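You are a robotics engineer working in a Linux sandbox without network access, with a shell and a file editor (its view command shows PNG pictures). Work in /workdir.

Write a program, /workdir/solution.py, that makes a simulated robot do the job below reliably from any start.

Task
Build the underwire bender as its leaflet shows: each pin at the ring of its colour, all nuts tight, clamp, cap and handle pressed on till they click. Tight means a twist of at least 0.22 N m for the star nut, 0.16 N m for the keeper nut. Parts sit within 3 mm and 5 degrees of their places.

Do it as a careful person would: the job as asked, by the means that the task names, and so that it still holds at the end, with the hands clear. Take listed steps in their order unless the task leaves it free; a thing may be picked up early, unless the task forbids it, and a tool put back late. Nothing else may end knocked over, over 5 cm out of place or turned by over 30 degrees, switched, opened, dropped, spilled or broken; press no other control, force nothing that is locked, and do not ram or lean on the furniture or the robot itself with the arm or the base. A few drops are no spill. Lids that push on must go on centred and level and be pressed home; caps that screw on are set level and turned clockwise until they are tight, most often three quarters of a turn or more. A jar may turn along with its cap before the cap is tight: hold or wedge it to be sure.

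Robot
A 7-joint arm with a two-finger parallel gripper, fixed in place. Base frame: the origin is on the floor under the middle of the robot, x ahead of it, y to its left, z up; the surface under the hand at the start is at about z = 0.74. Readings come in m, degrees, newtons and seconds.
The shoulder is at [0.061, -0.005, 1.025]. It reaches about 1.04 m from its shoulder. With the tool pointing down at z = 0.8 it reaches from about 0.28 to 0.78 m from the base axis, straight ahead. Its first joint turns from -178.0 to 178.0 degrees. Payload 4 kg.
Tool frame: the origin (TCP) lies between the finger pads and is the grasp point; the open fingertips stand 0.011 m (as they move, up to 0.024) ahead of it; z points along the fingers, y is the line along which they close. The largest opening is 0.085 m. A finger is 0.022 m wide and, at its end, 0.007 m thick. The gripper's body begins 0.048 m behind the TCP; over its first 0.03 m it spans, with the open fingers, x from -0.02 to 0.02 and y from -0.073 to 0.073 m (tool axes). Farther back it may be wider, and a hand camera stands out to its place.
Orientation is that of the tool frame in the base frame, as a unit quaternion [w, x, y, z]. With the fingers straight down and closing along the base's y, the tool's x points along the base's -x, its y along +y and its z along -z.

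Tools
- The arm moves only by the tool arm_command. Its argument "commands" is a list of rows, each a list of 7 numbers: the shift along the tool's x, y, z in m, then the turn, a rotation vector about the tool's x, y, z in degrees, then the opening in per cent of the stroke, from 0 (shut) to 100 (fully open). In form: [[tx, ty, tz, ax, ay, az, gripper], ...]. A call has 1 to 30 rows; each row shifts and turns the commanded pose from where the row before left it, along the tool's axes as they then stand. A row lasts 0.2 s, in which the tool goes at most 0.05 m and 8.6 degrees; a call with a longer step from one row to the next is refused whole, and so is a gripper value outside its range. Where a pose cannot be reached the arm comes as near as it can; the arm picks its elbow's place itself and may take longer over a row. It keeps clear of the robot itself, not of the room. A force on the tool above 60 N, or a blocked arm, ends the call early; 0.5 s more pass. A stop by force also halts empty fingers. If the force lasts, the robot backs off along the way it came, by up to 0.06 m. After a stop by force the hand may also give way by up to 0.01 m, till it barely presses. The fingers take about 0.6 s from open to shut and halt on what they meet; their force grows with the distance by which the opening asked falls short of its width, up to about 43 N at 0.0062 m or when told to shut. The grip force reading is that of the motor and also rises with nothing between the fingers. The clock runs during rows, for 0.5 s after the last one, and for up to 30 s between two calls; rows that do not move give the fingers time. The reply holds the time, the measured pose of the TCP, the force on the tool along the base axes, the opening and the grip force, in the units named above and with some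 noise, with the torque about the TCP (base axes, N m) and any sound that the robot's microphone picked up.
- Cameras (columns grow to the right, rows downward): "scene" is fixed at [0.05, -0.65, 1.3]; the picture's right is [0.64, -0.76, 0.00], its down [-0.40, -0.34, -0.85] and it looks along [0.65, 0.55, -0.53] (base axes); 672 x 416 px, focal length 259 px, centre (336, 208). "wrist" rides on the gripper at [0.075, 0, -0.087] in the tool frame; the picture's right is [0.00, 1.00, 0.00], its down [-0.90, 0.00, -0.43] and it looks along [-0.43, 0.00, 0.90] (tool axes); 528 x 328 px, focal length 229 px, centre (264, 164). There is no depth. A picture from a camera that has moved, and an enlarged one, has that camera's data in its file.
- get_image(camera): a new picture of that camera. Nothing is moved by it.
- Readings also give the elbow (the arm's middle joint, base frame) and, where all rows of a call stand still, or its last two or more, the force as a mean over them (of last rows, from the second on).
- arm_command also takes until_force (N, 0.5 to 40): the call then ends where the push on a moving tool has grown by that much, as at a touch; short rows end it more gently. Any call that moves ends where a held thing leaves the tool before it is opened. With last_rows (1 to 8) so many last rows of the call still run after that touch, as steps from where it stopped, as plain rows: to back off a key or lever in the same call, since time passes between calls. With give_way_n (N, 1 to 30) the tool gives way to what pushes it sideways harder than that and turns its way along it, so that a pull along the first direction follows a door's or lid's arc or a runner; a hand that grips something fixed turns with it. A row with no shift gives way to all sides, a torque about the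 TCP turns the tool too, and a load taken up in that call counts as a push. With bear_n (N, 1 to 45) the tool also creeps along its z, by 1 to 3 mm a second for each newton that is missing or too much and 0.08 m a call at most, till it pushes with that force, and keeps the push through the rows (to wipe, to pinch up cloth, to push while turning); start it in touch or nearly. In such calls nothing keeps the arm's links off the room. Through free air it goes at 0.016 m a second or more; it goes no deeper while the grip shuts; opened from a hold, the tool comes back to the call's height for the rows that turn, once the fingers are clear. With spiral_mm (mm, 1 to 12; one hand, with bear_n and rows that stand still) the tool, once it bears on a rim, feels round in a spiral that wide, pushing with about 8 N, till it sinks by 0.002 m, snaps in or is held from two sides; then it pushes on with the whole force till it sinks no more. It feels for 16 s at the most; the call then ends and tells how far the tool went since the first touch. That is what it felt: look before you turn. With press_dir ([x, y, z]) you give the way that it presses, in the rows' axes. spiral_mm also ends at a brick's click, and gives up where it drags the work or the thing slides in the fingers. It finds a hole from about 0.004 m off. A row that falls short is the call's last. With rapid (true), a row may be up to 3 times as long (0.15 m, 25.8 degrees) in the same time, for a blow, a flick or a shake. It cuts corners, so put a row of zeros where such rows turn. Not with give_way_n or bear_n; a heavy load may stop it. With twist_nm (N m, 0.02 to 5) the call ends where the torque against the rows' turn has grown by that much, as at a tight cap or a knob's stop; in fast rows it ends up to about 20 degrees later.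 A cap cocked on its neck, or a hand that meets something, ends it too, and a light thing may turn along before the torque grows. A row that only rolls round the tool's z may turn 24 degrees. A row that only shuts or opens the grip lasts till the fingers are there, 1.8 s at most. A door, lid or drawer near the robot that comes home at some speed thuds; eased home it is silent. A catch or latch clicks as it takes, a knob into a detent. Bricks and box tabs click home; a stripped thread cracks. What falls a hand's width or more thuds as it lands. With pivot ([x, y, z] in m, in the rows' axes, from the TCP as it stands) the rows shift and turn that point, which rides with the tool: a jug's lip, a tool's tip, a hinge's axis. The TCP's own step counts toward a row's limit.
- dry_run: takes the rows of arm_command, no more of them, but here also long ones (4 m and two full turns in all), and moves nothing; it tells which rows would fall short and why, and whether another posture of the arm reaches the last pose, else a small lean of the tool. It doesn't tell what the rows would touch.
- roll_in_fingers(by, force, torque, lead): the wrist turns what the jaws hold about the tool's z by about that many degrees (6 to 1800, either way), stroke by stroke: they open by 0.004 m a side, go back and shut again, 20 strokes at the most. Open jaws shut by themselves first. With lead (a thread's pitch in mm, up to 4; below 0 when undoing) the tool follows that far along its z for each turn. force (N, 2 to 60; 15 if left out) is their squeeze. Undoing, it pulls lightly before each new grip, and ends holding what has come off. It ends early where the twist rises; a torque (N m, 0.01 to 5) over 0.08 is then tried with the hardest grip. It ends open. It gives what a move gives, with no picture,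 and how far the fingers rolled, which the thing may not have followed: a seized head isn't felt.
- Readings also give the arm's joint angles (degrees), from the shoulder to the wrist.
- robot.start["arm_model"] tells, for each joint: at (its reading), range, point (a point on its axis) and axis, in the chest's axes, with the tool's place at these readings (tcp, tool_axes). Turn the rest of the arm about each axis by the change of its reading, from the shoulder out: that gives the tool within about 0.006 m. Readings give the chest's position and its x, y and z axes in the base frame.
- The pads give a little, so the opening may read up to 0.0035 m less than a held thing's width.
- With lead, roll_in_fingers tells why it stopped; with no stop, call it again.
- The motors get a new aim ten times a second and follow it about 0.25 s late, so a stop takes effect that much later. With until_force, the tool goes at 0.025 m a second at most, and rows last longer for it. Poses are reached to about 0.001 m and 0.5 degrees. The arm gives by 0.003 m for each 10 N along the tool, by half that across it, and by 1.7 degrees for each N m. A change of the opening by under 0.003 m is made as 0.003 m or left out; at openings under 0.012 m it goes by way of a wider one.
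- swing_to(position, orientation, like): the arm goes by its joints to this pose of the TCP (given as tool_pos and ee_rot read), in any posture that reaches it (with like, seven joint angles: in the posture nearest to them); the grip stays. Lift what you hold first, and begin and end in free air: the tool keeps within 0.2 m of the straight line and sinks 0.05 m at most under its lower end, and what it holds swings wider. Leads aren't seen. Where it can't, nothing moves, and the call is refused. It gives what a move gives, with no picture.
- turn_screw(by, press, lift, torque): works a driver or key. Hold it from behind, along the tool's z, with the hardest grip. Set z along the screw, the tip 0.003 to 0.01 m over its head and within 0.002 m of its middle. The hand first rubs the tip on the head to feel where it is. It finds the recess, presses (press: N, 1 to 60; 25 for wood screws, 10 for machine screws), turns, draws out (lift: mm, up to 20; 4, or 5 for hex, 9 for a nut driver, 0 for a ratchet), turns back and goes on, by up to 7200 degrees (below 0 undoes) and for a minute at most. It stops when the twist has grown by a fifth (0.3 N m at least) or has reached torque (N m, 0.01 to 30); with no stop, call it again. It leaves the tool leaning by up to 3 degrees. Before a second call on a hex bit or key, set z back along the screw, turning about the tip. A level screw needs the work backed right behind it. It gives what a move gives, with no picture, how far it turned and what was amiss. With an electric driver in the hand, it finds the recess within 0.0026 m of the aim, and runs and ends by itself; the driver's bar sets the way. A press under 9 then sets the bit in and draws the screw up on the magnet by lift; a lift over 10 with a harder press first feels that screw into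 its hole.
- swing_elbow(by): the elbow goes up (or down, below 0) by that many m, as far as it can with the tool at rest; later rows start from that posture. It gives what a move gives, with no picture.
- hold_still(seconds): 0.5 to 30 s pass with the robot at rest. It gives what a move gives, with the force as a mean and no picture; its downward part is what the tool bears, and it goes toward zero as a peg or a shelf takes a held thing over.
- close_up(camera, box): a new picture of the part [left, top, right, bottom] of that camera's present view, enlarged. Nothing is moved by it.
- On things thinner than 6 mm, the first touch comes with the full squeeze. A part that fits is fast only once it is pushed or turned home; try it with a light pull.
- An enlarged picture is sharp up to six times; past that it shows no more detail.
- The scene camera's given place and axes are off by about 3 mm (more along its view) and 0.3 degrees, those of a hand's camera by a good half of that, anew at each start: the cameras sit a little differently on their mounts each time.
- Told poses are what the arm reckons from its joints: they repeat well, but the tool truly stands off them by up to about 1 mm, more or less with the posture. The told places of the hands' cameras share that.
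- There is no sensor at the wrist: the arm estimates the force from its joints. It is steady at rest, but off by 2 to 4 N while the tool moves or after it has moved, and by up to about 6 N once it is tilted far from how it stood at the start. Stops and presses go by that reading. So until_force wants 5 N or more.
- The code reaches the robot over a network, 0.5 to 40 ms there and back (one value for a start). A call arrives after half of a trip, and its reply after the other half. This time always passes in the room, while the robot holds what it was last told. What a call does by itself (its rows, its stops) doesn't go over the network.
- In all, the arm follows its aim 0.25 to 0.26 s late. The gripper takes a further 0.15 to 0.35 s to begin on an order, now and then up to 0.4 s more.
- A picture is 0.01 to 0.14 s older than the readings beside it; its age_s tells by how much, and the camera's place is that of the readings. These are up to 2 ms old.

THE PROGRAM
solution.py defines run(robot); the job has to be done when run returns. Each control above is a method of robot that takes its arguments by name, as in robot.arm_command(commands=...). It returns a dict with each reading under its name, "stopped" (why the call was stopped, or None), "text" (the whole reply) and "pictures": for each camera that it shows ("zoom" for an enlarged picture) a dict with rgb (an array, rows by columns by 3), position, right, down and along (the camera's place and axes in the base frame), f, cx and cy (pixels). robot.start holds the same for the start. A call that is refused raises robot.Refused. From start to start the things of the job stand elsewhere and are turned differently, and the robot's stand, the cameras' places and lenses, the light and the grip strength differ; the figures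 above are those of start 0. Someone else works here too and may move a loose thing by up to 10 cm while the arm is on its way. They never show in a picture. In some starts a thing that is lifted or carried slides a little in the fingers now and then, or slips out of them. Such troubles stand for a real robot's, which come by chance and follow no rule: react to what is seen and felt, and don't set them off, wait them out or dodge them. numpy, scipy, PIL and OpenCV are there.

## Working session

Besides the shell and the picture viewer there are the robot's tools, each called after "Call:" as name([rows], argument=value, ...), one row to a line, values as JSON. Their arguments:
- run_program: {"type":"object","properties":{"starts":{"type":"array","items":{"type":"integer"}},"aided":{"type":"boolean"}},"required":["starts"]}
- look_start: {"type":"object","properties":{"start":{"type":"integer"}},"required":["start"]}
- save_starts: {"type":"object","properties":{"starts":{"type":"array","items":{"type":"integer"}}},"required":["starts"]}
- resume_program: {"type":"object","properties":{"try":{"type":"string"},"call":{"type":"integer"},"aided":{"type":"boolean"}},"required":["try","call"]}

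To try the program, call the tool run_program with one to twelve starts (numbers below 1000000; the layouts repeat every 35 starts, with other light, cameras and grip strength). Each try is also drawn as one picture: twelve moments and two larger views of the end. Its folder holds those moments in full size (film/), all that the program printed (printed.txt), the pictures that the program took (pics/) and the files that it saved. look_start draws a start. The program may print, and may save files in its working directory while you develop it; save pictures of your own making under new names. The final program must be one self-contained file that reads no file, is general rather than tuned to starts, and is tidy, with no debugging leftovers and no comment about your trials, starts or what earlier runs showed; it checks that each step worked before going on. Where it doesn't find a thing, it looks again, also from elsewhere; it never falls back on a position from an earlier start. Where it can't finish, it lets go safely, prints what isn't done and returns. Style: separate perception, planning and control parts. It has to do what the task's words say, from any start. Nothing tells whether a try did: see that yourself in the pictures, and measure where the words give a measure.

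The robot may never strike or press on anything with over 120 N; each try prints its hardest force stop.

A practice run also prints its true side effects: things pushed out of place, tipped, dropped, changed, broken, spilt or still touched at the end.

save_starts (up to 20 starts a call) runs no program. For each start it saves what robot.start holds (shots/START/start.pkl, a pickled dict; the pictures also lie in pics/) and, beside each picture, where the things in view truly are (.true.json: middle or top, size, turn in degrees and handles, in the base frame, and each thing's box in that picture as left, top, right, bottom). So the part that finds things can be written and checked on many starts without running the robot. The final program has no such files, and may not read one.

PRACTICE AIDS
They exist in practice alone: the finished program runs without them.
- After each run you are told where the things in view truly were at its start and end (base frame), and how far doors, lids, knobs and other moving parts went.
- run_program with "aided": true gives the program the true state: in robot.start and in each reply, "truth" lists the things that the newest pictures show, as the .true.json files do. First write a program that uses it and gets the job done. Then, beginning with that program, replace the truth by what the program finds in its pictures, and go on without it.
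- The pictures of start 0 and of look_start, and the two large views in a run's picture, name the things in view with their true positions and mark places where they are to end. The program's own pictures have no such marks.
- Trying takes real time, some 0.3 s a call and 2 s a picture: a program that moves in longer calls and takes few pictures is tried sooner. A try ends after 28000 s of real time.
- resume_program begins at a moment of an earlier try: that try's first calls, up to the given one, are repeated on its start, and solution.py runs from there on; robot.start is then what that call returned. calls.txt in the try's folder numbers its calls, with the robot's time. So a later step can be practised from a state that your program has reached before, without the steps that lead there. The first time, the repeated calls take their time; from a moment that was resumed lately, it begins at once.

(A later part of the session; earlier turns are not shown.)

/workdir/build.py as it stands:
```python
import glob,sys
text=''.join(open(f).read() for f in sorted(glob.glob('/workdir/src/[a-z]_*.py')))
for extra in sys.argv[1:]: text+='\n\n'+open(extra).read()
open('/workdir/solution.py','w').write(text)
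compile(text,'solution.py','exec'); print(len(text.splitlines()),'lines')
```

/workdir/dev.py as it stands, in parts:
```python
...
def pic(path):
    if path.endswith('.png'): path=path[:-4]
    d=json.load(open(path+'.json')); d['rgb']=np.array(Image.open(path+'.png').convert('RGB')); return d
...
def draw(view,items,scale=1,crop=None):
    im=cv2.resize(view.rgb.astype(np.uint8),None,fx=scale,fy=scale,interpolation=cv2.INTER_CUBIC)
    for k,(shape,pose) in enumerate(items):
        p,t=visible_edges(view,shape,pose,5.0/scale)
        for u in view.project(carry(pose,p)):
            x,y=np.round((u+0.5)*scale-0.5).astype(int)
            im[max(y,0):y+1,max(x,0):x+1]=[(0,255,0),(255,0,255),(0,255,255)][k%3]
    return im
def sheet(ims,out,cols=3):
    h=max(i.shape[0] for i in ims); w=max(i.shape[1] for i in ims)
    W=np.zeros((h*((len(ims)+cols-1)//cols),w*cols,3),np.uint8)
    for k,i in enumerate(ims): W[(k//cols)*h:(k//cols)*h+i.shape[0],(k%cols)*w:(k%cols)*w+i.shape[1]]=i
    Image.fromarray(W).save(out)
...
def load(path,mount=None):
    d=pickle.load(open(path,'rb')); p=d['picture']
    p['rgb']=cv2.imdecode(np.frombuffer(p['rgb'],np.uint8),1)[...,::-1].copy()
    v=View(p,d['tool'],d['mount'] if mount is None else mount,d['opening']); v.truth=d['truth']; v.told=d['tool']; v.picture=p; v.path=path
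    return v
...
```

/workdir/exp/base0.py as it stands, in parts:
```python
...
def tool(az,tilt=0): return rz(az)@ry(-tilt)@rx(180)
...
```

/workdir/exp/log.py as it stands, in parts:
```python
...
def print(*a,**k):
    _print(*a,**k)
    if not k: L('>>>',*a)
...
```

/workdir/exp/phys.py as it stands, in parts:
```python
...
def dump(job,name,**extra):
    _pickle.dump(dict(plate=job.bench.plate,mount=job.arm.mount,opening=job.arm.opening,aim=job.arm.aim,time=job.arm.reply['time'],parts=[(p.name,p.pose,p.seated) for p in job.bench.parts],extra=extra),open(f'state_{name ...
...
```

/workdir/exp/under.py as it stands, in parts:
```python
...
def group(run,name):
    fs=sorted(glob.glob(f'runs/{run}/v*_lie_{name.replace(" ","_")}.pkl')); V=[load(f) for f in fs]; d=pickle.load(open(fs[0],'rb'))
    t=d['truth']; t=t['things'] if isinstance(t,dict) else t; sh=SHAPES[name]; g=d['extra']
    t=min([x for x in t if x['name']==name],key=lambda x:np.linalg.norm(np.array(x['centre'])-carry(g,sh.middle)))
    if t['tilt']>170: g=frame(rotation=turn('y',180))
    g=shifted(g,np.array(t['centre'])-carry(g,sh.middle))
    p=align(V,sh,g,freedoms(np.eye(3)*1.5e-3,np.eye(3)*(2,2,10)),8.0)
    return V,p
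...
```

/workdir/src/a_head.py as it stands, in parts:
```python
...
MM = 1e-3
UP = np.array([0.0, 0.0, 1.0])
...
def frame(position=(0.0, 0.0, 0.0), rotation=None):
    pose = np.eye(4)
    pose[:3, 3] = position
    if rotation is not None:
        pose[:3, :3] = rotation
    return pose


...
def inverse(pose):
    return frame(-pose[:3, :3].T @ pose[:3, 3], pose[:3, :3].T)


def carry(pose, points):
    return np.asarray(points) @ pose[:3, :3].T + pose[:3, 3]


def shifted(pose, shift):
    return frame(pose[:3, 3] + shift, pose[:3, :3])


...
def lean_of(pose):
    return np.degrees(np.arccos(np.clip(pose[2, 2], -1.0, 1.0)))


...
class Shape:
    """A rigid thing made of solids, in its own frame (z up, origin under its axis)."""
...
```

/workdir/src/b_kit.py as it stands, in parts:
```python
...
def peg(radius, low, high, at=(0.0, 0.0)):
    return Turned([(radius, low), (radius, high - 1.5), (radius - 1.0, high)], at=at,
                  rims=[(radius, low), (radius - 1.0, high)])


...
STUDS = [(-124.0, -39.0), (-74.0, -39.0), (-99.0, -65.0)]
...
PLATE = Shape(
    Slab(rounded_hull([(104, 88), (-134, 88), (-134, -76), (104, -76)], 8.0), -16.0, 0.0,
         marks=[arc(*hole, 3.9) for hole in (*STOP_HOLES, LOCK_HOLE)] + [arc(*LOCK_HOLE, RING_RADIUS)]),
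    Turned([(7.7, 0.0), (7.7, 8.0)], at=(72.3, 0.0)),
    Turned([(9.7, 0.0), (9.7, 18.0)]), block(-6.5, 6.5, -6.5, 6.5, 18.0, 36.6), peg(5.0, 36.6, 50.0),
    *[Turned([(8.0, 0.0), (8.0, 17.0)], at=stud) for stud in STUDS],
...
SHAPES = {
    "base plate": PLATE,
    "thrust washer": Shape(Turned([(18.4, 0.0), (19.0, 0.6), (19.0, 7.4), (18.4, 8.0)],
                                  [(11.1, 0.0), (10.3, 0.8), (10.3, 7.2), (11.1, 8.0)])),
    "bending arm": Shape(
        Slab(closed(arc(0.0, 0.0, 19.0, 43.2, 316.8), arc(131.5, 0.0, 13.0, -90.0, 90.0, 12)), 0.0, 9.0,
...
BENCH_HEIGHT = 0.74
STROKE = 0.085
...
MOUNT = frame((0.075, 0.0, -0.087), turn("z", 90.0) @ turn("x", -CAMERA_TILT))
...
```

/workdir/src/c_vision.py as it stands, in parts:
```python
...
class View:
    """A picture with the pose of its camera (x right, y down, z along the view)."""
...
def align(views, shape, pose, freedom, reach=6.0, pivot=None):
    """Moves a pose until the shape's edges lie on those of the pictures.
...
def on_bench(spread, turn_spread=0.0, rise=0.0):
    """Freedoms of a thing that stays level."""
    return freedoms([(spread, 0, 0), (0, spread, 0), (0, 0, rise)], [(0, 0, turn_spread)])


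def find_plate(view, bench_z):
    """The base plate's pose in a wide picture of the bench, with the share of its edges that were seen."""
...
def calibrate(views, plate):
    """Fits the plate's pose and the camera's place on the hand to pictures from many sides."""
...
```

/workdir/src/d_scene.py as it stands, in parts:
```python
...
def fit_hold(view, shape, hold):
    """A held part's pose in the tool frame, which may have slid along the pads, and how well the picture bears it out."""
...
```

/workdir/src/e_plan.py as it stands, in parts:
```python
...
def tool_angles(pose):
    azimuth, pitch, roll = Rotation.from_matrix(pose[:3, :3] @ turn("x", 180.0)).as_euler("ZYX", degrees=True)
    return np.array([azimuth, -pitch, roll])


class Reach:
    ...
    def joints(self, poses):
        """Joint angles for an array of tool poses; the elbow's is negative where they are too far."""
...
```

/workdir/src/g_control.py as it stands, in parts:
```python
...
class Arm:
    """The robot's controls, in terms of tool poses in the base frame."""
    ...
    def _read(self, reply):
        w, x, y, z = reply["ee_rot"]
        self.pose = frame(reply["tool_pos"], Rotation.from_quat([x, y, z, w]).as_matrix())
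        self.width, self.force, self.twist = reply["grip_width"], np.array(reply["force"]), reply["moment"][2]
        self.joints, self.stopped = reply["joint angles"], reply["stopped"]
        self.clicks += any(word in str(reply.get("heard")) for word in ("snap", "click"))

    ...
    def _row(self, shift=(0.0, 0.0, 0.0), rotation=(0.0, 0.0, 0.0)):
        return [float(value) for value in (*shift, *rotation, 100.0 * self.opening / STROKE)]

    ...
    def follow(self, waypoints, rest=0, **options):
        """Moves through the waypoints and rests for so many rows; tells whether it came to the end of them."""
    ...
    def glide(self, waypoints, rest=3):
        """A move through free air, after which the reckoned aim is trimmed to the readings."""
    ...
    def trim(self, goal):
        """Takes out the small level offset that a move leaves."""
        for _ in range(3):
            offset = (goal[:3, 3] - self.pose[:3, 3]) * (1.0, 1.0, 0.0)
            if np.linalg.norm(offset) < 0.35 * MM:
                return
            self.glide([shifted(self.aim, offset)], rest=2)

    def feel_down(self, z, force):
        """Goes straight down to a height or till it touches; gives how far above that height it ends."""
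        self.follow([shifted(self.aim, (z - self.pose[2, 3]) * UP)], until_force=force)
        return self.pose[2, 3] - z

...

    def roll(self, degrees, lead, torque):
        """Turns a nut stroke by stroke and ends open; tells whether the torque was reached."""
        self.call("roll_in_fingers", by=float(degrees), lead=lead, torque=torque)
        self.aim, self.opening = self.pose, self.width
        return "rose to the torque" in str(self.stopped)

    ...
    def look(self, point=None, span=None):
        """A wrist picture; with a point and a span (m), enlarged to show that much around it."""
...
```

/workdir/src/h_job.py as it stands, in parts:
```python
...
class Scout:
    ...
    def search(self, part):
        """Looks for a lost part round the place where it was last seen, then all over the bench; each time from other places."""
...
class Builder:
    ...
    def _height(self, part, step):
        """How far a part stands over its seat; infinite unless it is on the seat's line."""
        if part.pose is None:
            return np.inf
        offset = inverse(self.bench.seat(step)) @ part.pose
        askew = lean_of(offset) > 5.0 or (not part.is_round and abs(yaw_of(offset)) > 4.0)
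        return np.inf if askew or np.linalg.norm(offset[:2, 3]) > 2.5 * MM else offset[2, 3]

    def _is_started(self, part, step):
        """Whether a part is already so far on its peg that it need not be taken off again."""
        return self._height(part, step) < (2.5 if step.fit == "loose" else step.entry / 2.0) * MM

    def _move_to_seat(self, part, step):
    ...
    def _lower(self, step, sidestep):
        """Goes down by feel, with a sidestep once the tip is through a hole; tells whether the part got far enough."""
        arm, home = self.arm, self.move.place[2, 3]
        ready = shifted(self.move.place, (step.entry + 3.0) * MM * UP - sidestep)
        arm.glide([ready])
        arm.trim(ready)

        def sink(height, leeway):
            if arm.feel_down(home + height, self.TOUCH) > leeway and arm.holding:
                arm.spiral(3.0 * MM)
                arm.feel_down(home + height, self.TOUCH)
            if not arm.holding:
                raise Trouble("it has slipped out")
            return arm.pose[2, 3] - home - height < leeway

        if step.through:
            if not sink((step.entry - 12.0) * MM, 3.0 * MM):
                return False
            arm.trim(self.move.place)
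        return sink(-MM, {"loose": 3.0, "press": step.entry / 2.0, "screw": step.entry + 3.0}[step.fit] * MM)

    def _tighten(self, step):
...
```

```bash
cd /workdir; cat > exp/n1.py <<'EOF'
from dev import *
import re,os
def mk(f,mount,op):
    p=pic(f); cam=frame(p['position'],Rotation.from_matrix(np.column_stack([p['right'],p['down'],p['along']])).as_matrix()); return View(p,cam@inverse(MOUNT),mount,op)
def files(run): return sorted([f for f in glob.glob(f'runs/{run}/pics/*.png') if '/000_' not in f],key=lambda f:int(re.search(r'pics/(\d+)_',f).group(1)))
def cal(run):
    c=f'runs/{run}/cal.pkl'
    if not os.path.exists(c):
        F=files(run); k=[i for i,f in enumerate(F) if 'zoom' in f][0]
        s,P=find_plate(mk(F[0],MOUNT,STROKE),BENCH_HEIGHT); V=[mk(f,MOUNT,STROKE) for f in F[1:k]]
        P=align(V[:11],PLATE,P,on_bench(3*MM,1.0,3*MM)); pickle.dump(calibrate(V,P),open(c,'wb'))
    return pickle.load(open(c,'rb'))
if __name__=='__main__':
  np.set_printoptions(precision=2,suppress=True,linewidth=200); ims=[]
  for s,nums in((190,(403,409,410,426)),(194,(564,570,571,588)),(198,(392,398,399,417))):
    run=f'036_start{s}'; P,mount=cal(run); F={int(re.search(r'pics/(\d+)_',f).group(1)):f for f in files(run)}
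    pre,hold,wide,post=[mk(F[n],mount,op) for n,op in zip(nums,(0.0315,0.0228,0.0228,0.035))]
    q=lambda p:carry(inverse(P),p)*1e3
    print(s,'mount',(mount-MOUNT)[:3,3]*1e3,'plate',P[:3,3])
    for n,v in(('hold',hold),('wide',wide),('post',post)): print('  ',n,'tcp',q(v.tool[:3,3]),'angles',tool_angles(v.tool))
    sh=SHAPES['keeper nut']; H=inverse(hold.tool)@(P@frame(np.array([-124,-39,39+30])*MM)); H[:3,3]=(0,0,H[2,3])
    h,sup=fit_hold(hold,sh,H); print('   hold',h[:3,3]*1e3,lean_of(h),sup)
    stud=Shape(peg(4.0,39.0,47.0,STUDS[0]))
    for n,v in(('hold',hold),('wide',wide),('post',post)):
        if n!='post': v.screens.append((sh,v.tool@h))
        a=align([v],PLATE,P,on_bench(MM,0.2,0.5*MM),4.0,carry(P,np.array([-124,-39,39])*MM)); b=align([v],stud,P,on_bench(1.5*MM,0,0.05*MM),10.0)
        print('  ',n,'stud by plate',q(carry(a,np.array([-124,-39,47])*MM)),'by stud',q(carry(b,np.array([-124,-39,47])*MM)))
        if n!='wide': ims.append(draw(v,[(stud,P),(stud,b)]+[(sh,v.tool@h)]*(n=='hold'),1.5))
  sheet(ims,'v.png',2)
EOF
time python3 -m exp.n1; grep -n -A4 "^def peg" src/*.py
```

```text
190 mount [-0.4   0.64  2.7 ] plate [0.52 0.19 0.76]
   hold tcp [-125.59  -39.02   99.68] angles [30.33  0.64 -0.09]
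   wide tcp [-125.59  -39.03   99.68] angles [30.33  0.63 -0.09]
   post tcp [-125.64  -38.53  118.81] angles [25.18 -0.15 -0.54]
   hold [-1.04  0.28 30.65] 179.4854935479768 0.7943855086912675
   hold stud by plate [-123.97  -38.72   46.99] by stud [-124.01  -38.7    47.  ]
   wide stud by plate [-123.84  -38.87   46.79] by stud [-123.95  -38.75   47.  ]
   post stud by plate [-123.94  -39.08   46.84] by stud [-123.99  -38.99   47.  ]
194 mount [-0.39  1.    1.75] plate [0.67 0.09 0.76]
   hold tcp [-125.78  -37.96   98.63] angles [20.12 -0.16 -0.17]
   wide tcp [-125.79  -37.96   98.63] angles [20.11 -0.16 -0.17]
   post tcp [-123.64  -41.99  120.05] angles [16.17  0.13  0.11]
   hold [ 0.56  0.23 29.78] 179.79849622821575 0.7906027677079321
   hold stud by plate [-123.95  -38.78   46.77] by stud [-123.99  -38.68   47.  ]
   wide stud by plate [-124.12  -38.96   46.67] by stud [-123.89  -38.81   47.  ]
   post stud by plate [-124.22  -38.86   47.13] by stud [-124.14  -38.91   47.  ]
198 mount [-0.93  0.46  1.46] plate [0.57 0.04 0.76]
   hold tcp [-123.95  -38.     98.26] angles [19.72  0.27  0.04]
   wide tcp [-123.95  -37.99   98.35] angles [19.72  0.28  0.03]
   post tcp [-125.1   -40.07  121.76] angles [15.04  0.27 -0.07]
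   hold [-0.11 -0.24 29.29] 179.7816263038061 0.7461044091477019
   hold stud by plate [-124.08  -39.01   47.31] by stud [-124.    -39.22   47.  ]
   wide stud by plate [-123.98  -38.81   46.83] by stud [-124.05  -39.04   47.  ]
   post stud by plate [-124.07  -39.08   47.03] by stud [-124.09  -39.15   47.  ]
src/b_kit.py:17:def peg(radius, low, high, at=(0.0, 0.0)):
src/b_kit.py-18-    return Turned([(radius, low), (radius, high - 1.5), (radius - 1.0, high)], at=at,
src/b_kit.py-19-                  rims=[(radius, low), (radius - 1.0, high)])
src/b_kit.py-20-
src/b_kit.py-21-
real	0m20.579s
user	0m19.299s
sys	0m0.253s
```

View /workdir/v.png

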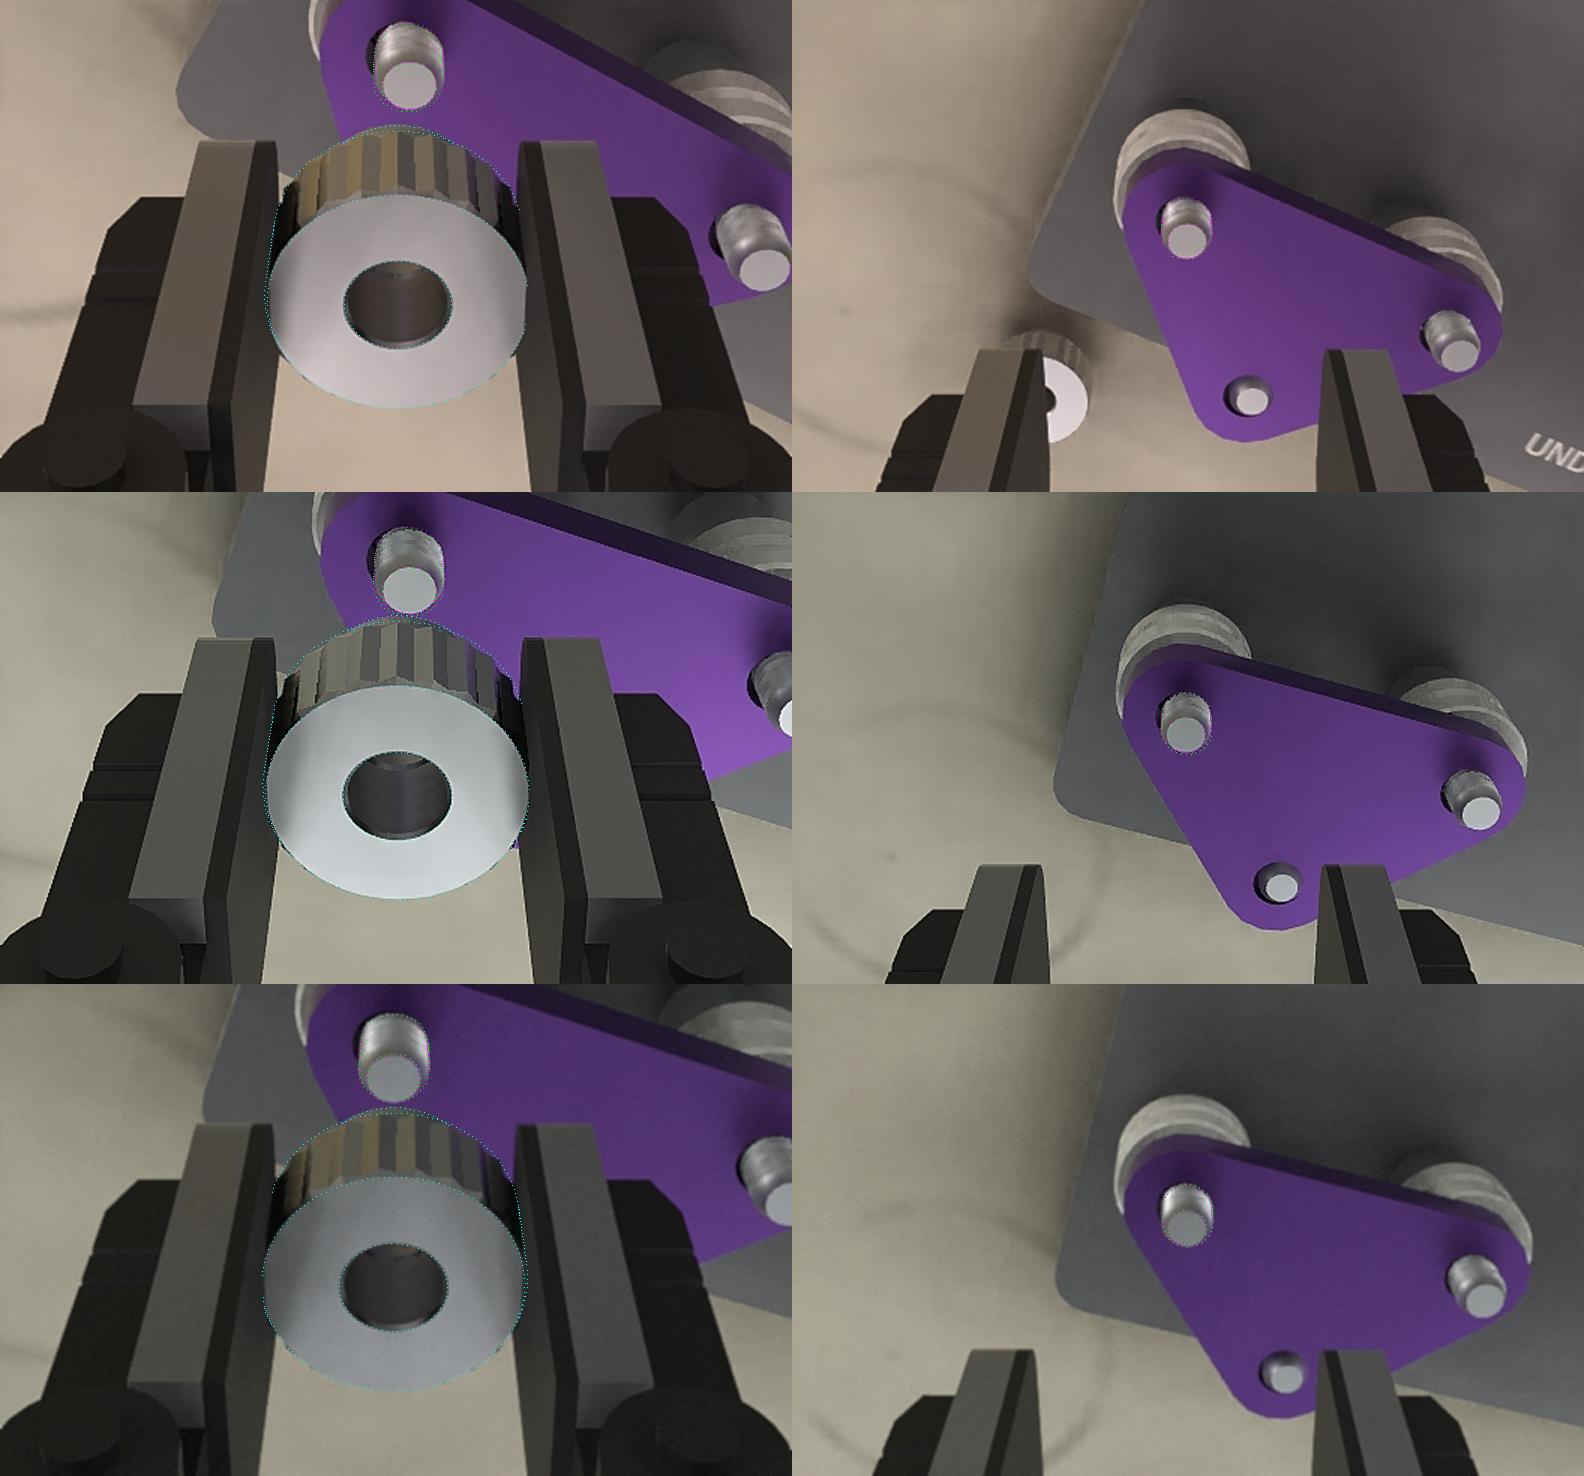

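```bash
cd /workdir; cat > exp/nutbase.py <<'EOF'
np.set_printoptions(precision=2, suppress=True, linewidth=200)
def setup(robot):
    arm=Arm.__new__(Arm); arm.robot=robot; arm.mount,arm.opening,arm.clicks=MOUNT,0.0,0
    arm._read({'stopped':None,**robot.start}); arm.aim=arm.pose; arm.focal,arm.frame_size=229.0,np.array([528.,328.]); arm.zero=arm.pose.copy()
    old=arm.call
    def call(control,**k):
        r=old(control,**k); arm.reply=r
        odd={x:r[x] for x in r if x not in ('stopped','text','time','tool_pos','ee_rot','force','moment','grip_width','grasp_force','joint angles','elbow','truth','pictures','chest position','chest axes',"joints allow a turn about the tool's z of") and r[x]!=''}
        if 'tool_pos' in r and not getattr(arm,'quiet',0): print('  %.1f'%r['time'],control[:9],[x for x in k if x!='commands'],(arm.pose-arm.zero)[:3,3]*1e3,'lean %.1f'%(180-lean_of(arm.pose)),'F',arm.force,'M %.2f'%arm.twist,'w %.1f'%(arm.width*1e3),'j7 %.0f'%arm.joints[6],r['stopped'] or '',odd or '')
        return r
    arm.call=call
    return arm
def snap(arm): arm.look(carry(arm.pose,(0,0,0.02)),0.06)
EOF
cat > exp/nut1.py <<'EOF'
def run(robot):
    arm=setup(robot); print(arm.pose[:3,3],tool_angles(arm.pose),arm.force,arm.joints)
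    arm.feel_down(arm.pose[2,3]-12*MM,8.0); snap(arm)
    arm.roll(1800,1.25,0.24); print(arm.reply['text']); snap(arm)
EOF
python3 build.py exp/nutbase.py exp/nut1.py
```

```text
2414 lines
```

Call:
resume_program(try="036_start198", call=367)

```text
start 198: the program ran to its end; ended at 812 s after 4 calls; force stops 0; side effects: none; picture: runs/037_start198/film.png
truly, at the start (base frame, m): thrust washer middle [0.62, 0.311, 0.744], turned -96.0 degrees; bending arm middle [0.52, 0.237, 0.757], turned -11.0 degrees; black lock pin middle [0.529, -0.116, 0.766], turned -40.0 degrees; green stop pin middle [0.609, -0.147, 0.78], turned -90.0 degrees; red stop pin middle [0.653, -0.147, 0.78], turned -90.0 degrees; wire former middle [0.787, 0.356, 0.751], turned -33.0 degrees; bending roller middle [0.542, 0.389, 0.747], turned -18.0 degrees; guide roller middle [0.412, 0.1, 0.747], turned -88.0 degrees; guide roller middle [0.426, 0.153, 0.747], turned -10.0 degrees; guide roller middle [0.49, -0.199, 0.747], turned -166.0 degrees; keeper plate middle [0.436, -0.047, 0.744], turned 104.0 degrees; star nut middle [0.533, 0.309, 0.749], turned -86.0 degrees; wire clamp middle [0.481, 0.303, 0.748], turned 28.0 degrees; roller cap middle [0.415, 0.412, 0.746], turned -24.0 degrees; arm handle middle [0.772, -0.217, 0.752], turned 108.0 degrees; keeper nut middle [0.471, -0.151, 0.749], turned -118.0 degrees
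truly, at the end (base frame, m): thrust washer middle [0.569, 0.041, 0.76], turned -126.0 degrees; bending arm middle [0.57, -0.022, 0.781], turned -89.0 degrees; green stop pin middle [0.609, -0.147, 0.78], turned -90.0 degrees; red stop pin middle [0.653, -0.147, 0.78], turned -90.0 degrees; wire former middle [0.569, 0.029, 0.785], turned -90.0 degrees; bending roller middle [0.57, -0.022, 0.781], turned 33.0 degrees; guide roller middle [0.504, 0.14, 0.78], turned -108.0 degrees; guide roller middle [0.53, 0.165, 0.78], turned 9.0 degrees; guide roller middle [0.53, 0.115, 0.78], turned -136.0 degrees; keeper plate middle [0.517, 0.141, 0.791], turned -90.0 degrees; star nut middle [0.569, 0.041, 0.805], turned -144.0 degrees; wire clamp middle [0.533, 0.047, 0.793], turned -42.0 degrees; roller cap middle [0.57, -0.022, 0.796], turned -114.0 degrees; arm handle middle [0.57, -0.09, 0.805], turned -162.0 degrees; keeper nut middle [0.53, 0.165, 0.809], turned 73.0 degrees; keeper nut middle [0.477, -0.244, 0.749], turned 157.0 degrees
[0.53 0.17 0.84] [19.58  0.23 -0.04] [-0.6  0.2  0.4] [22.7, 38.6, 5.3, 93.1, -4.4, 48.3, 3.9]
  750.7 arm_comma ['until_force'] [ 0.  -1.  -2.1] lean 0.2 F [-0.3 -0.8  0.7] M -0.02 w 23.1 j7 4 stopped in row 1: the force on the tool changed by as much as was asked; the commanded pose now lies on the row's line, as far along as the tool got {'stopped in row 1': "the force on the tool changed by as much as was asked; the commanded pose now lies on the row's line, as far along as the tool got"}
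  812.4 roll_in_f ['by', 'lead', 'torque'] [-0.2 -1.2 -4.3] lean 0.3 F [-1.2 -0.4  0.3] M 0.07 w 34.8 j7 -166  {'mean force': [-1.18, -0.33, 0.32], 'fingers rolled': 920.0, 'strokes': 6}
time: 812.4
tool_pos: [0.5302, 0.1658, 0.831]
ee_rot: [0.0, 0.003, 1.0, 0.003]
force: [-1.2, -0.4, 0.3]
mean force: [-1.18, -0.33, 0.32]
moment: [-0.01, -0.3, 0.07]
grip_width: 0.0348
grasp_force: 0.1
joint angles: [47.9, 46.5, 48.8, 94.5, -40.5, 58.1, -165.8]
elbow: [0.272, 0.224, 1.311]
chest position: [-0.0002, 0.0003, 1.0246]
chest axes: [[1.0, 0.0, 0.0], [0.0, 1.0, 0.0], [0.0, 0.0, 1.0]]
fingers rolled: 920.0
strokes: 6
```

```bash
cd /workdir; cat > exp/nut2.py <<'EOF'
def run(robot):
    arm=setup(robot); top=arm.pose.copy()
    def back(off=(0,0)):
        arm.quiet=1; arm.glide([shifted(arm.aim,(top[2,3]-arm.pose[2,3])*UP)],rest=1); g=shifted(top,np.array([*off,0])*MM); arm.glide([g]); arm.trim(g); arm.quiet=0
        print('at',off,(arm.pose-top)[:3,3]*1e3,'F',arm.force)
    def bear(n,rows=6):
        arm.call('arm_command',commands=[arm._row()]*rows,bear_n=n); arm.aim=arm.pose
    def touch():
        arm.feel_down(top[2,3]-12*MM,8.0)
    old=arm.call
    for off in((0,0),(0,0),(0,-1.0),(1.0,0),(-2,0),(0,2)):
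        back(off); touch(); bear(8.0); 
        arm.follow([shifted(arm.aim,5*MM*UP)],until_force=15.0)
        if arm.stopped: print('FAST'); return
EOF
sed -i "s/r\['stopped'\] or '',odd or ''/(r['stopped'] or '')[:60],{k:v for k,v in odd.items() if not k.startswith('stopped')} or ''/" exp/nutbase.py; python3 build.py exp/nutbase.py exp/nut2.py
```

```text
2424 lines
```

Call:
resume_program(try="036_start198", call=367)

```text
start 198: the program ran to its end; ended at 796 s after 41 calls; force stops 0; side effects: wb nut0 is still touched; picture: runs/038_start198/film.png
truly, at the start (base frame, m): thrust washer middle [0.62, 0.311, 0.744], turned -96.0 degrees; bending arm middle [0.52, 0.237, 0.757], turned -11.0 degrees; black lock pin middle [0.529, -0.116, 0.766], turned -40.0 degrees; green stop pin middle [0.609, -0.147, 0.78], turned -90.0 degrees; red stop pin middle [0.653, -0.147, 0.78], turned -90.0 degrees; wire former middle [0.787, 0.356, 0.751], turned -33.0 degrees; bending roller middle [0.542, 0.389, 0.747], turned -18.0 degrees; guide roller middle [0.412, 0.1, 0.747], turned -88.0 degrees; guide roller middle [0.426, 0.153, 0.747], turned -10.0 degrees; guide roller middle [0.49, -0.199, 0.747], turned -166.0 degrees; keeper plate middle [0.436, -0.047, 0.744], turned 104.0 degrees; star nut middle [0.533, 0.309, 0.749], turned -86.0 degrees; wire clamp middle [0.481, 0.303, 0.748], turned 28.0 degrees; roller cap middle [0.415, 0.412, 0.746], turned -24.0 degrees; arm handle middle [0.772, -0.217, 0.752], turned 108.0 degrees; keeper nut middle [0.471, -0.151, 0.749], turned -118.0 degrees
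truly, at the end (base frame, m): thrust washer middle [0.569, 0.041, 0.76], turned -126.0 degrees; bending arm middle [0.57, -0.022, 0.781], turned -89.0 degrees; green stop pin middle [0.609, -0.147, 0.78], turned -90.0 degrees; red stop pin middle [0.653, -0.147, 0.78], turned -90.0 degrees; wire former middle [0.569, 0.029, 0.785], turned -90.0 degrees; bending roller middle [0.57, -0.022, 0.781], turned 33.0 degrees; guide roller middle [0.504, 0.14, 0.78], turned -108.0 degrees; guide roller middle [0.53, 0.165, 0.78], turned 9.0 degrees; guide roller middle [0.53, 0.115, 0.78], turned -136.0 degrees; keeper plate middle [0.517, 0.141, 0.791], turned -90.0 degrees; star nut middle [0.569, 0.041, 0.805], turned -144.0 degrees; wire clamp middle [0.533, 0.047, 0.793], turned -42.0 degrees; roller cap middle [0.57, -0.022, 0.796], turned -114.0 degrees; arm handle middle [0.57, -0.09, 0.805], turned -162.0 degrees; keeper nut middle [0.53, 0.168, 0.814], turned -88.0 degrees; keeper nut middle [0.477, -0.244, 0.749], turned 157.0 degrees
 23.1 j7 4 stopped in row 1: the force on the tool changed by as much a 
  754.6 arm_comma ['bear_n'] [ 0.4 -1.  -3.4] lean 0.4 F [-2.9 -1.6  7.3] M 0.13 w 23.1 j7 4  {'mean force': [-2.45, -1.54, 6.37]}
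  755.3 arm_comma ['until_force'] [ 0.4 -0.9 -2.6] lean 0.2 F [-0.2 -0.3  0.7] M 0.05 w 23.1 j7 4  
at (0, 0) [ 0.   0.6 -0.3] F [ 0.1 -0.5 -0.3]
  761.8 arm_comma ['until_force'] [ 0.6 -0.7 -1.9] lean 0.3 F [-0.9 -0.2  0.6] M -0.04 w 23.1 j7 4 stopped in row 1: the force on the tool changed by as much a 
  763.5 arm_comma ['bear_n'] [ 0.6 -0.4 -3.8] lean 0.4 F [-1.6 -3.3  6.8] M 0.09 w 23.1 j7 3  {'mean force': [-2.14, -2.96, 6.45]}
  764.2 arm_comma ['until_force'] [ 0.5 -0.5 -2. ] lean 0.5 F [-1.2 -2.7  0.5] M 0.01 w 23.1 j7 3  
at (0, -1.0) [-0.2 -1.2 -0.3] F [-0.2 -0.6  0. ]
  767.6 arm_comma ['until_force'] [ 0.4 -1.1 -4. ] lean 0.4 F [-0.7 -0.5  0.1] M 0.00 w 23.1 j7 4 stopped in row 1: the force on the tool changed by as much a 
  769.3 arm_comma ['bear_n'] [ 0.5 -1.1 -4. ] lean 0.5 F [-1.2 -0.7  8.2] M -0.01 w 23.1 j7 4  {'mean force': [-1.29, -0.74, 7.18]}
  770.0 arm_comma ['until_force'] [ 0.2 -1.1 -3.1] lean 0.3 F [ 0.1 -0.4 -1.1] M 0.03 w 23.1 j7 4  
at (1.0, 0) [ 0.8  0.5 -0.5] F [-1.2 -0.1 -0.3]
  776.5 arm_comma ['until_force'] [ 0.8 -0.5 -2.1] lean 0.4 F [-1.2  0.2  0. ] M -0.02 w 22.8 j7 4 stopped in row 1: the force on the tool changed by as much a 
  778.2 arm_comma ['bear_n'] [ 0.8 -0.6 -3.9] lean 0.4 F [-3.5 -2.8  7.8] M -0.12 w 22.8 j7 4  {'mean force': [-3.29, -2.59, 6.83]}
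  779.0 arm_comma ['until_force'] [ 0.7 -0.6 -3.2] lean 0.5 F [-1.6 -2.5  0. ] M -0.10 w 22.8 j7 3  
at (-2, 0) [-1.9 -0.5 -0.2] F [-0.7  1.4  0.9]
  785.6 arm_comma ['until_force'] [ 0.2 -1.2 -4. ] lean 0.6 F [ 0.9 -0.9  0.5] M 0.06 w 22.8 j7 4 stopped in row 1: the force on the tool changed by as much a 
  787.4 arm_comma ['bear_n'] [ 0.2 -1.2 -4. ] lean 0.7 F [ 0.2 -2.3  7.4] M 0.09 w 22.8 j7 4  {'mean force': [0.37, -2.23, 6.96]}
  788.1 arm_comma ['until_force'] [ 0.2 -1.2 -4. ] lean 0.8 F [ 2.9 -1.4 -1.3] M 0.08 w 22.8 j7 4  
at (0, 2) [-0.2  2.2  0.3] F [ 0.  -1.  -0.1]
  793.6 arm_comma ['until_force'] [ 0.   2.1 -3.9] lean 0.1 F [-0.9 -1.1  2. ] M 0.22 w 22.8 j7 3 stopped in row 1: the force on the tool changed by as much a 
  795.4 arm_comma ['bear_n'] [ 0.2  2.3 -3.9] lean 0.0 F [-2.3 -1.6  7. ] M 0.19 w 22.8 j7 3  {'mean force': [-2.28, -1.54, 6.76]}
  796.0 arm_comma ['until_force'] [ 0.   2.3 -1.6] lean 0.0 F [-1.3 -0.5 -1. ] M -0.06 w 22.8 j7 3
```

```bash
cd /workdir; cat > exp/nut2.py <<'EOF'
def run(robot):
    arm=setup(robot); top=arm.pose.copy()
    def back(off=(0,0)):
        arm.quiet=1; arm.glide([shifted(arm.aim,(top[2,3]+3*MM-arm.pose[2,3])*UP)],rest=1); g=shifted(top,np.array([*off,0])*MM); arm.glide([g]); arm.trim(g); arm.quiet=0
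        print('at',off,(arm.pose-top)[:3,3]*1e3)
    def screw(n):
        arm.call('arm_command',commands=[arm._row()]*4+[arm._row(rotation=(0,0,12))]*n+[arm._row()]*2,bear_n=8.0); arm.aim=arm.pose; z=arm.pose[2,3]
        arm.follow([shifted(arm.aim,7*MM*UP)],rest=3); fast=arm.force[2]<-5
        arm.follow([shifted(arm.aim,-4*MM*UP)],rest=3); arm.aim=arm.pose
        return fast
    back((0,2)); arm.feel_down(top[2,3]-12*MM,8.0)
    if not screw(10):
        back((0,0)); arm.feel_down(top[2,3]-12*MM,8.0)
        for n in (3,3,4): print('FAST',screw(n))
    arm.roll(300,1.25,0.24)
EOF
sed -i "s/,{k:v for k,v in odd.items() if not k.startswith('stopped')} or ''//; s/\[:60\]/[:22]/" exp/nutbase.py; python3 build.py exp/nutbase.py exp/nut2.py
```

```text
2425 lines
```

Call:
resume_program(try="036_start198", call=367)

```text
start 198: the program ran to its end; ended at 817 s after 23 calls; force stops 0; side effects: none; picture: runs/039_start198/film.png
truly, at the start (base frame, m): thrust washer middle [0.62, 0.311, 0.744], turned -96.0 degrees; bending arm middle [0.52, 0.237, 0.757], turned -11.0 degrees; black lock pin middle [0.529, -0.116, 0.766], turned -40.0 degrees; green stop pin middle [0.609, -0.147, 0.78], turned -90.0 degrees; red stop pin middle [0.653, -0.147, 0.78], turned -90.0 degrees; wire former middle [0.787, 0.356, 0.751], turned -33.0 degrees; bending roller middle [0.542, 0.389, 0.747], turned -18.0 degrees; guide roller middle [0.412, 0.1, 0.747], turned -88.0 degrees; guide roller middle [0.426, 0.153, 0.747], turned -10.0 degrees; guide roller middle [0.49, -0.199, 0.747], turned -166.0 degrees; keeper plate middle [0.436, -0.047, 0.744], turned 104.0 degrees; star nut middle [0.533, 0.309, 0.749], turned -86.0 degrees; wire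 clamp middle [0.481, 0.303, 0.748], turned 28.0 degrees; roller cap middle [0.415, 0.412, 0.746], turned -24.0 degrees; arm handle middle [0.772, -0.217, 0.752], turned 108.0 degrees; keeper nut middle [0.471, -0.151, 0.749], turned -118.0 degrees
truly, at the end (base frame, m): bending arm middle [0.57, -0.022, 0.781], turned -89.0 degrees; green stop pin middle [0.609, -0.147, 0.78], turned -90.0 degrees; red stop pin middle [0.653, -0.147, 0.78], turned -90.0 degrees; wire former middle [0.569, 0.029, 0.785], turned -90.0 degrees; bending roller middle [0.57, -0.022, 0.781], turned 33.0 degrees; guide roller middle [0.504, 0.14, 0.78], turned -108.0 degrees; guide roller middle [0.53, 0.165, 0.78], turned 9.0 degrees; guide roller middle [0.53, 0.115, 0.78], turned -136.0 degrees; keeper plate middle [0.517, 0.141, 0.791], turned -90.0 degrees; star nut middle [0.569, 0.041, 0.805], turned -144.0 degrees; wire clamp middle [0.533, 0.047, 0.793], turned -42.0 degrees; roller cap middle [0.57, -0.022, 0.796], turned -114.0 degrees; arm handle middle [0.57, -0.09, 0.805], turned -162.0 degrees; keeper nut middle [0.53, 0.165, 0.81], turned -148.0 degrees; keeper nut middle [0.477, -0.244, 0.749], turned 157.0 degrees; underwire bender leaflet middle [0.808, 0.048, 0.873], turned -90.0 degrees
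at (0, 2) [0.  2.  0.2]
  754.2 arm_comma ['until_force'] [ 0.5  2.  -2.6] lean 0.2 F [-0.3 -0.3  0.3] M 0.01 w 23.7 j7 4 stopped in row 1: the 
  759.0 arm_comma ['bear_n'] [ 2.2  3.  -2.9] lean 0.5 F [ 0.4 -0.3  7.3] M -0.02 w 23.1 j7 -94 
  760.3 arm_comma [] [ 0.4  2.8 -1.1] lean 0.2 F [ 0.5  0.7 -1.5] M 0.01 w 23.1 j7 -95 
  761.6 arm_comma [] [ 0.5  2.9 -3.1] lean 0.2 F [1.3 1.6 2.8] M 0.11 w 23.1 j7 -95 
at (0, 0) [-0.4  0.3  1.4]
  771.2 arm_comma ['until_force'] [-0.3 -1.4 -3.5] lean 0.3 F [-0.6 -0.5  0.8] M 0.02 w 23.1 j7 3 stopped in row 1: the 
  773.8 arm_comma ['bear_n'] [-0.3 -1.3 -3.7] lean 0.4 F [-1.3 -3.7  7.6] M 0.15 w 22.8 j7 -26 
  775.1 arm_comma [] [-0.3 -1.3 -3.6] lean 0.3 F [ 2.6 -2.5 -5.3] M 0.14 w 22.8 j7 -26 
  776.5 arm_comma [] [-0.3 -1.3 -3.6] lean 0.3 F [ 0.5 -3.2  2.1] M 0.15 w 22.8 j7 -26 
FAST True
  779.1 arm_comma ['bear_n'] [-0.3 -1.3 -3.8] lean 0.3 F [-1.4 -2.4  7.6] M 0.21 w 22.8 j7 -55 
  780.4 arm_comma [] [-0.3 -1.3 -3.8] lean 0.3 F [ 2.6 -1.2 -5.6] M 0.19 w 22.8 j7 -55 
  781.7 arm_comma [] [-0.3 -1.3 -3.8] lean 0.3 F [ 0.6 -2.3  1.8] M 0.20 w 22.8 j7 -55 
FAST True
  784.6 arm_comma ['bear_n'] [-0.2 -1.2 -4. ] lean 0.1 F [-1.3 -2.5  8.9] M 0.03 w 22.8 j7 -95 
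  786.0 arm_comma [] [-0.2 -1.2 -4. ] lean 0.2 F [ 2.5 -1.4 -4.4] M 0.04 w 22.8 j7 -95 
  787.3 arm_comma [] [-0.2 -1.2 -4. ] lean 0.2 F [ 0.4 -2.   3.3] M 0.04 w 22.8 j7 -95 
FAST False
  817.0 roll_in_f ['by', 'lead', 'torque'] [-0.5 -1.1 -5.1] lean 0.4 F [-0.4  0.8  0.1] M -0.03 w 34.8 j7 -48
```

```bash
cd /workdir; cat > exp/e1.py <<'EOF'
from exp.sub import *
sub('g','''    def roll(self, degrees, lead, torque):
''','''    def catch_thread(self):
        """Starts a nut, bearing down as it turns; tells from a light pull whether the thread has caught."""
        rows = [self._row()] * 4 + [self._row(rotation=(0.0, 0.0, 12.0))] * 8 + [self._row()] * 2
        self.call("arm_command", commands=rows, bear_n=8.0)
        self.aim, height = self.pose, self.pose[2, 3]
        self.follow([shifted(self.aim, 10.5 * MM * UP)], rest=3)
        caught = self.holding and self.pose[2, 3] - height < 2.0 * MM
        if caught:
            self.follow([shifted(self.aim, -7.0 * MM * UP)], rest=2)
        self.aim = self.pose
        return caught

    def roll(self, degrees, lead, torque):
''')
sub('h','''        return sink(-MM, {"loose": 3.0, "press": step.entry / 2.0, "screw": step.entry + 3.0}[step.fit] * MM)
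''','''        is_on = sink(-MM, {"loose": 3.0, "press": step.entry / 2.0, "screw": step.entry + 3.0}[step.fit] * MM)
        return is_on and (step.fit != "screw" or arm.catch_thread())
''')
sub('h','''        return self._height(part, step) < (2.5 if step.fit == "loose" else step.entry / 2.0) * MM
''','''        return self._height(part, step) < {"loose": 2.5, "press": step.entry / 2.0, "screw": step.entry + 1.0}[step.fit] * MM
''')
EOF
python3 -m exp.e1; cat > exp/nut2.py <<'EOF'
def run(robot):
    arm=setup(robot); top=arm.pose.copy()
    def back(off=(0,0)):
        arm.quiet=1; arm.glide([shifted(arm.aim,(top[2,3]+8*MM-arm.pose[2,3])*UP)],rest=1); g=shifted(top,np.array([*off,0])*MM); arm.glide([shifted(g,8*MM*UP),g]); arm.trim(g); arm.quiet=0
        print('at',off,(arm.pose-top)[:3,3]*1e3)
    for off in ((0,2.5),(-1.3,-0.2),(0,0)):
        back(off); arm.feel_down(top[2,3]-12*MM,8.0); c=arm.catch_thread(); print('CAUGHT',c)
        if c: break
    arm.roll(200,1.25,0.24)
EOF
python3 build.py exp/nutbase.py exp/nut2.py; python3 - <<'EOF'
import glob,re
from PIL import Image
W=Image.new('RGB',(528*4,328*4))
for r,run in enumerate(('034_start151','036_start188')):
    files=sorted([f for f in glob.glob(f'runs/{run}/pics/*.png') if '/000_' not in f],key=lambda f:int(re.search(r'pics/(\d+)_',f).group(1)))
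    k=[i for i,f in enumerate(files) if 'zoom' in f][0]; print(run,[f[-13:] for f in files[k:k+30]])
    for j,f in enumerate(files[k+4:k+12]): W.paste(Image.open(f).resize((528,328)),(528*(j%4),328*(2*r+j//4)))
W.save('v.png')
EOF
```

```text
2432 lines
034_start151 ['/050_zoom.png', '/057_zoom.png', '058_wrist.png', '/064_zoom.png', '067_wrist.png', '074_wrist.png', '075_wrist.png', '083_wrist.png', '084_wrist.png', '/096_zoom.png', '100_wrist.png', '102_wrist.png', '104_wrist.png', '106_wrist.png', '108_wrist.png', '/111_zoom.png', '/113_zoom.png', '/118_zoom.png', '121_wrist.png', '127_wrist.png', '128_wrist.png', '/135_zoom.png', '/137_zoom.png', '/143_zoom.png', '144_wrist.png', '/153_zoom.png', '/155_zoom.png', '165_wrist.png', '168_wrist.png', '171_wrist.png']
036_start188 ['/056_zoom.png', '/063_zoom.png', '064_wrist.png', '/069_zoom.png', '072_wrist.png', '079_wrist.png', '080_wrist.png', '092_wrist.png', '093_wrist.png', '/101_zoom.png', '104_wrist.png', '107_wrist.png', '109_wrist.png', '111_wrist.png', '113_wrist.png', '/117_zoom.png', '/119_zoom.png', '/124_zoom.png', '127_wrist.png', '133_wrist.png', '134_wrist.png', '/143_zoom.png', '/145_zoom.png', '/151_zoom.png', '152_wrist.png', '/162_zoom.png', '/164_zoom.png', '/171_zoom.png', '172_wrist.png', '/180_zoom.png']
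```

Call:
resume_program(try="036_start198", call=367)

```text
start 198: the program ran to its end; ended at 796 s after 18 calls; force stops 0; side effects: none; picture: runs/040_start198/film.png
truly, at the start (base frame, m): thrust washer middle [0.62, 0.311, 0.744], turned -96.0 degrees; bending arm middle [0.52, 0.237, 0.757], turned -11.0 degrees; black lock pin middle [0.529, -0.116, 0.766], turned -40.0 degrees; green stop pin middle [0.609, -0.147, 0.78], turned -90.0 degrees; red stop pin middle [0.653, -0.147, 0.78], turned -90.0 degrees; wire former middle [0.787, 0.356, 0.751], turned -33.0 degrees; bending roller middle [0.542, 0.389, 0.747], turned -18.0 degrees; guide roller middle [0.412, 0.1, 0.747], turned -88.0 degrees; guide roller middle [0.426, 0.153, 0.747], turned -10.0 degrees; guide roller middle [0.49, -0.199, 0.747], turned -166.0 degrees; keeper plate middle [0.436, -0.047, 0.744], turned 104.0 degrees; star nut middle [0.533, 0.309, 0.749], turned -86.0 degrees; wire clamp middle [0.481, 0.303, 0.748], turned 28.0 degrees; roller cap middle [0.415, 0.412, 0.746], turned -24.0 degrees; arm handle middle [0.772, -0.217, 0.752], turned 108.0 degrees; keeper nut middle [0.471, -0.151, 0.749], turned -118.0 degrees
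truly, at the end (base frame, m): bending arm middle [0.57, -0.022, 0.781], turned -89.0 degrees; green stop pin middle [0.609, -0.147, 0.78], turned -90.0 degrees; red stop pin middle [0.653, -0.147, 0.78], turned -90.0 degrees; wire former middle [0.569, 0.029, 0.785], turned -90.0 degrees; bending roller middle [0.57, -0.022, 0.781], turned 33.0 degrees; guide roller middle [0.504, 0.14, 0.78], turned -108.0 degrees; guide roller middle [0.53, 0.115, 0.78], turned -136.0 degrees; keeper plate middle [0.517, 0.141, 0.791], turned -90.0 degrees; star nut middle [0.569, 0.041, 0.805], turned -144.0 degrees; wire clamp middle [0.533, 0.047, 0.793], turned -42.0 degrees; roller cap middle [0.57, -0.022, 0.796], turned -114.0 degrees; arm handle middle [0.57, -0.09, 0.805], turned -162.0 degrees; keeper nut middle [0.53, 0.165, 0.811], turned -25.0 degrees; keeper nut middle [0.477, -0.244, 0.749], turned 157.0 degrees; underwire bender leaflet middle [0.808, 0.048, 0.873], turned -90.0 degrees; end stop middle [0.494, 0.475, 0.747], turned -90.0 degrees
at (0, 2.5) [-0.5  2.5  0. ]
  756.6 arm_comma ['until_force'] [-0.3  2.8 -2.6] lean 0.2 F [-1.3  0.2  0.6] M -0.09 w 23.7 j7 4 stopped in row 1: the 
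  760.8 arm_comma ['bear_n'] [ 2.   2.5 -2.8] lean 0.2 F [0.  0.4 8.7] M 0.12 w 23.7 j7 -74 
  762.1 arm_comma [] [0.1 2.5 3.2] lean 0.2 F [ 0.5 -0.5 -0.1] M -0.15 w 23.1 j7 -74 
CAUGHT False
at (-1.3, -0.2) [-1.8 -0.1  0. ]
  771.2 arm_comma ['until_force'] [-1.1 -1.7 -3.6] lean 0.3 F [-0.1 -0.3  0.4] M 0.18 w 22.8 j7 4 stopped in row 1: the 
  775.4 arm_comma ['bear_n'] [-0.3 -0.5 -4.1] lean 0.1 F [-0.4 -1.1  6.8] M -0.02 w 22.8 j7 -74 
  776.7 arm_comma [] [-0.3 -0.5 -4.1] lean 0.3 F [  5.2   0.8 -12.2] M -0.04 w 22.8 j7 -74 
  777.8 arm_comma [] [-0.3 -0.5 -4.1] lean 0.1 F [ 2.3 -0.3 -1.4] M -0.05 w 22.8 j7 -74 
CAUGHT True
  796.4 roll_in_f ['by', 'lead', 'torque'] [-0.1 -1.4 -4.3] lean 0.3 F [-0.9  0.2  0.4] M 0.01 w 34.8 j7 -93
```

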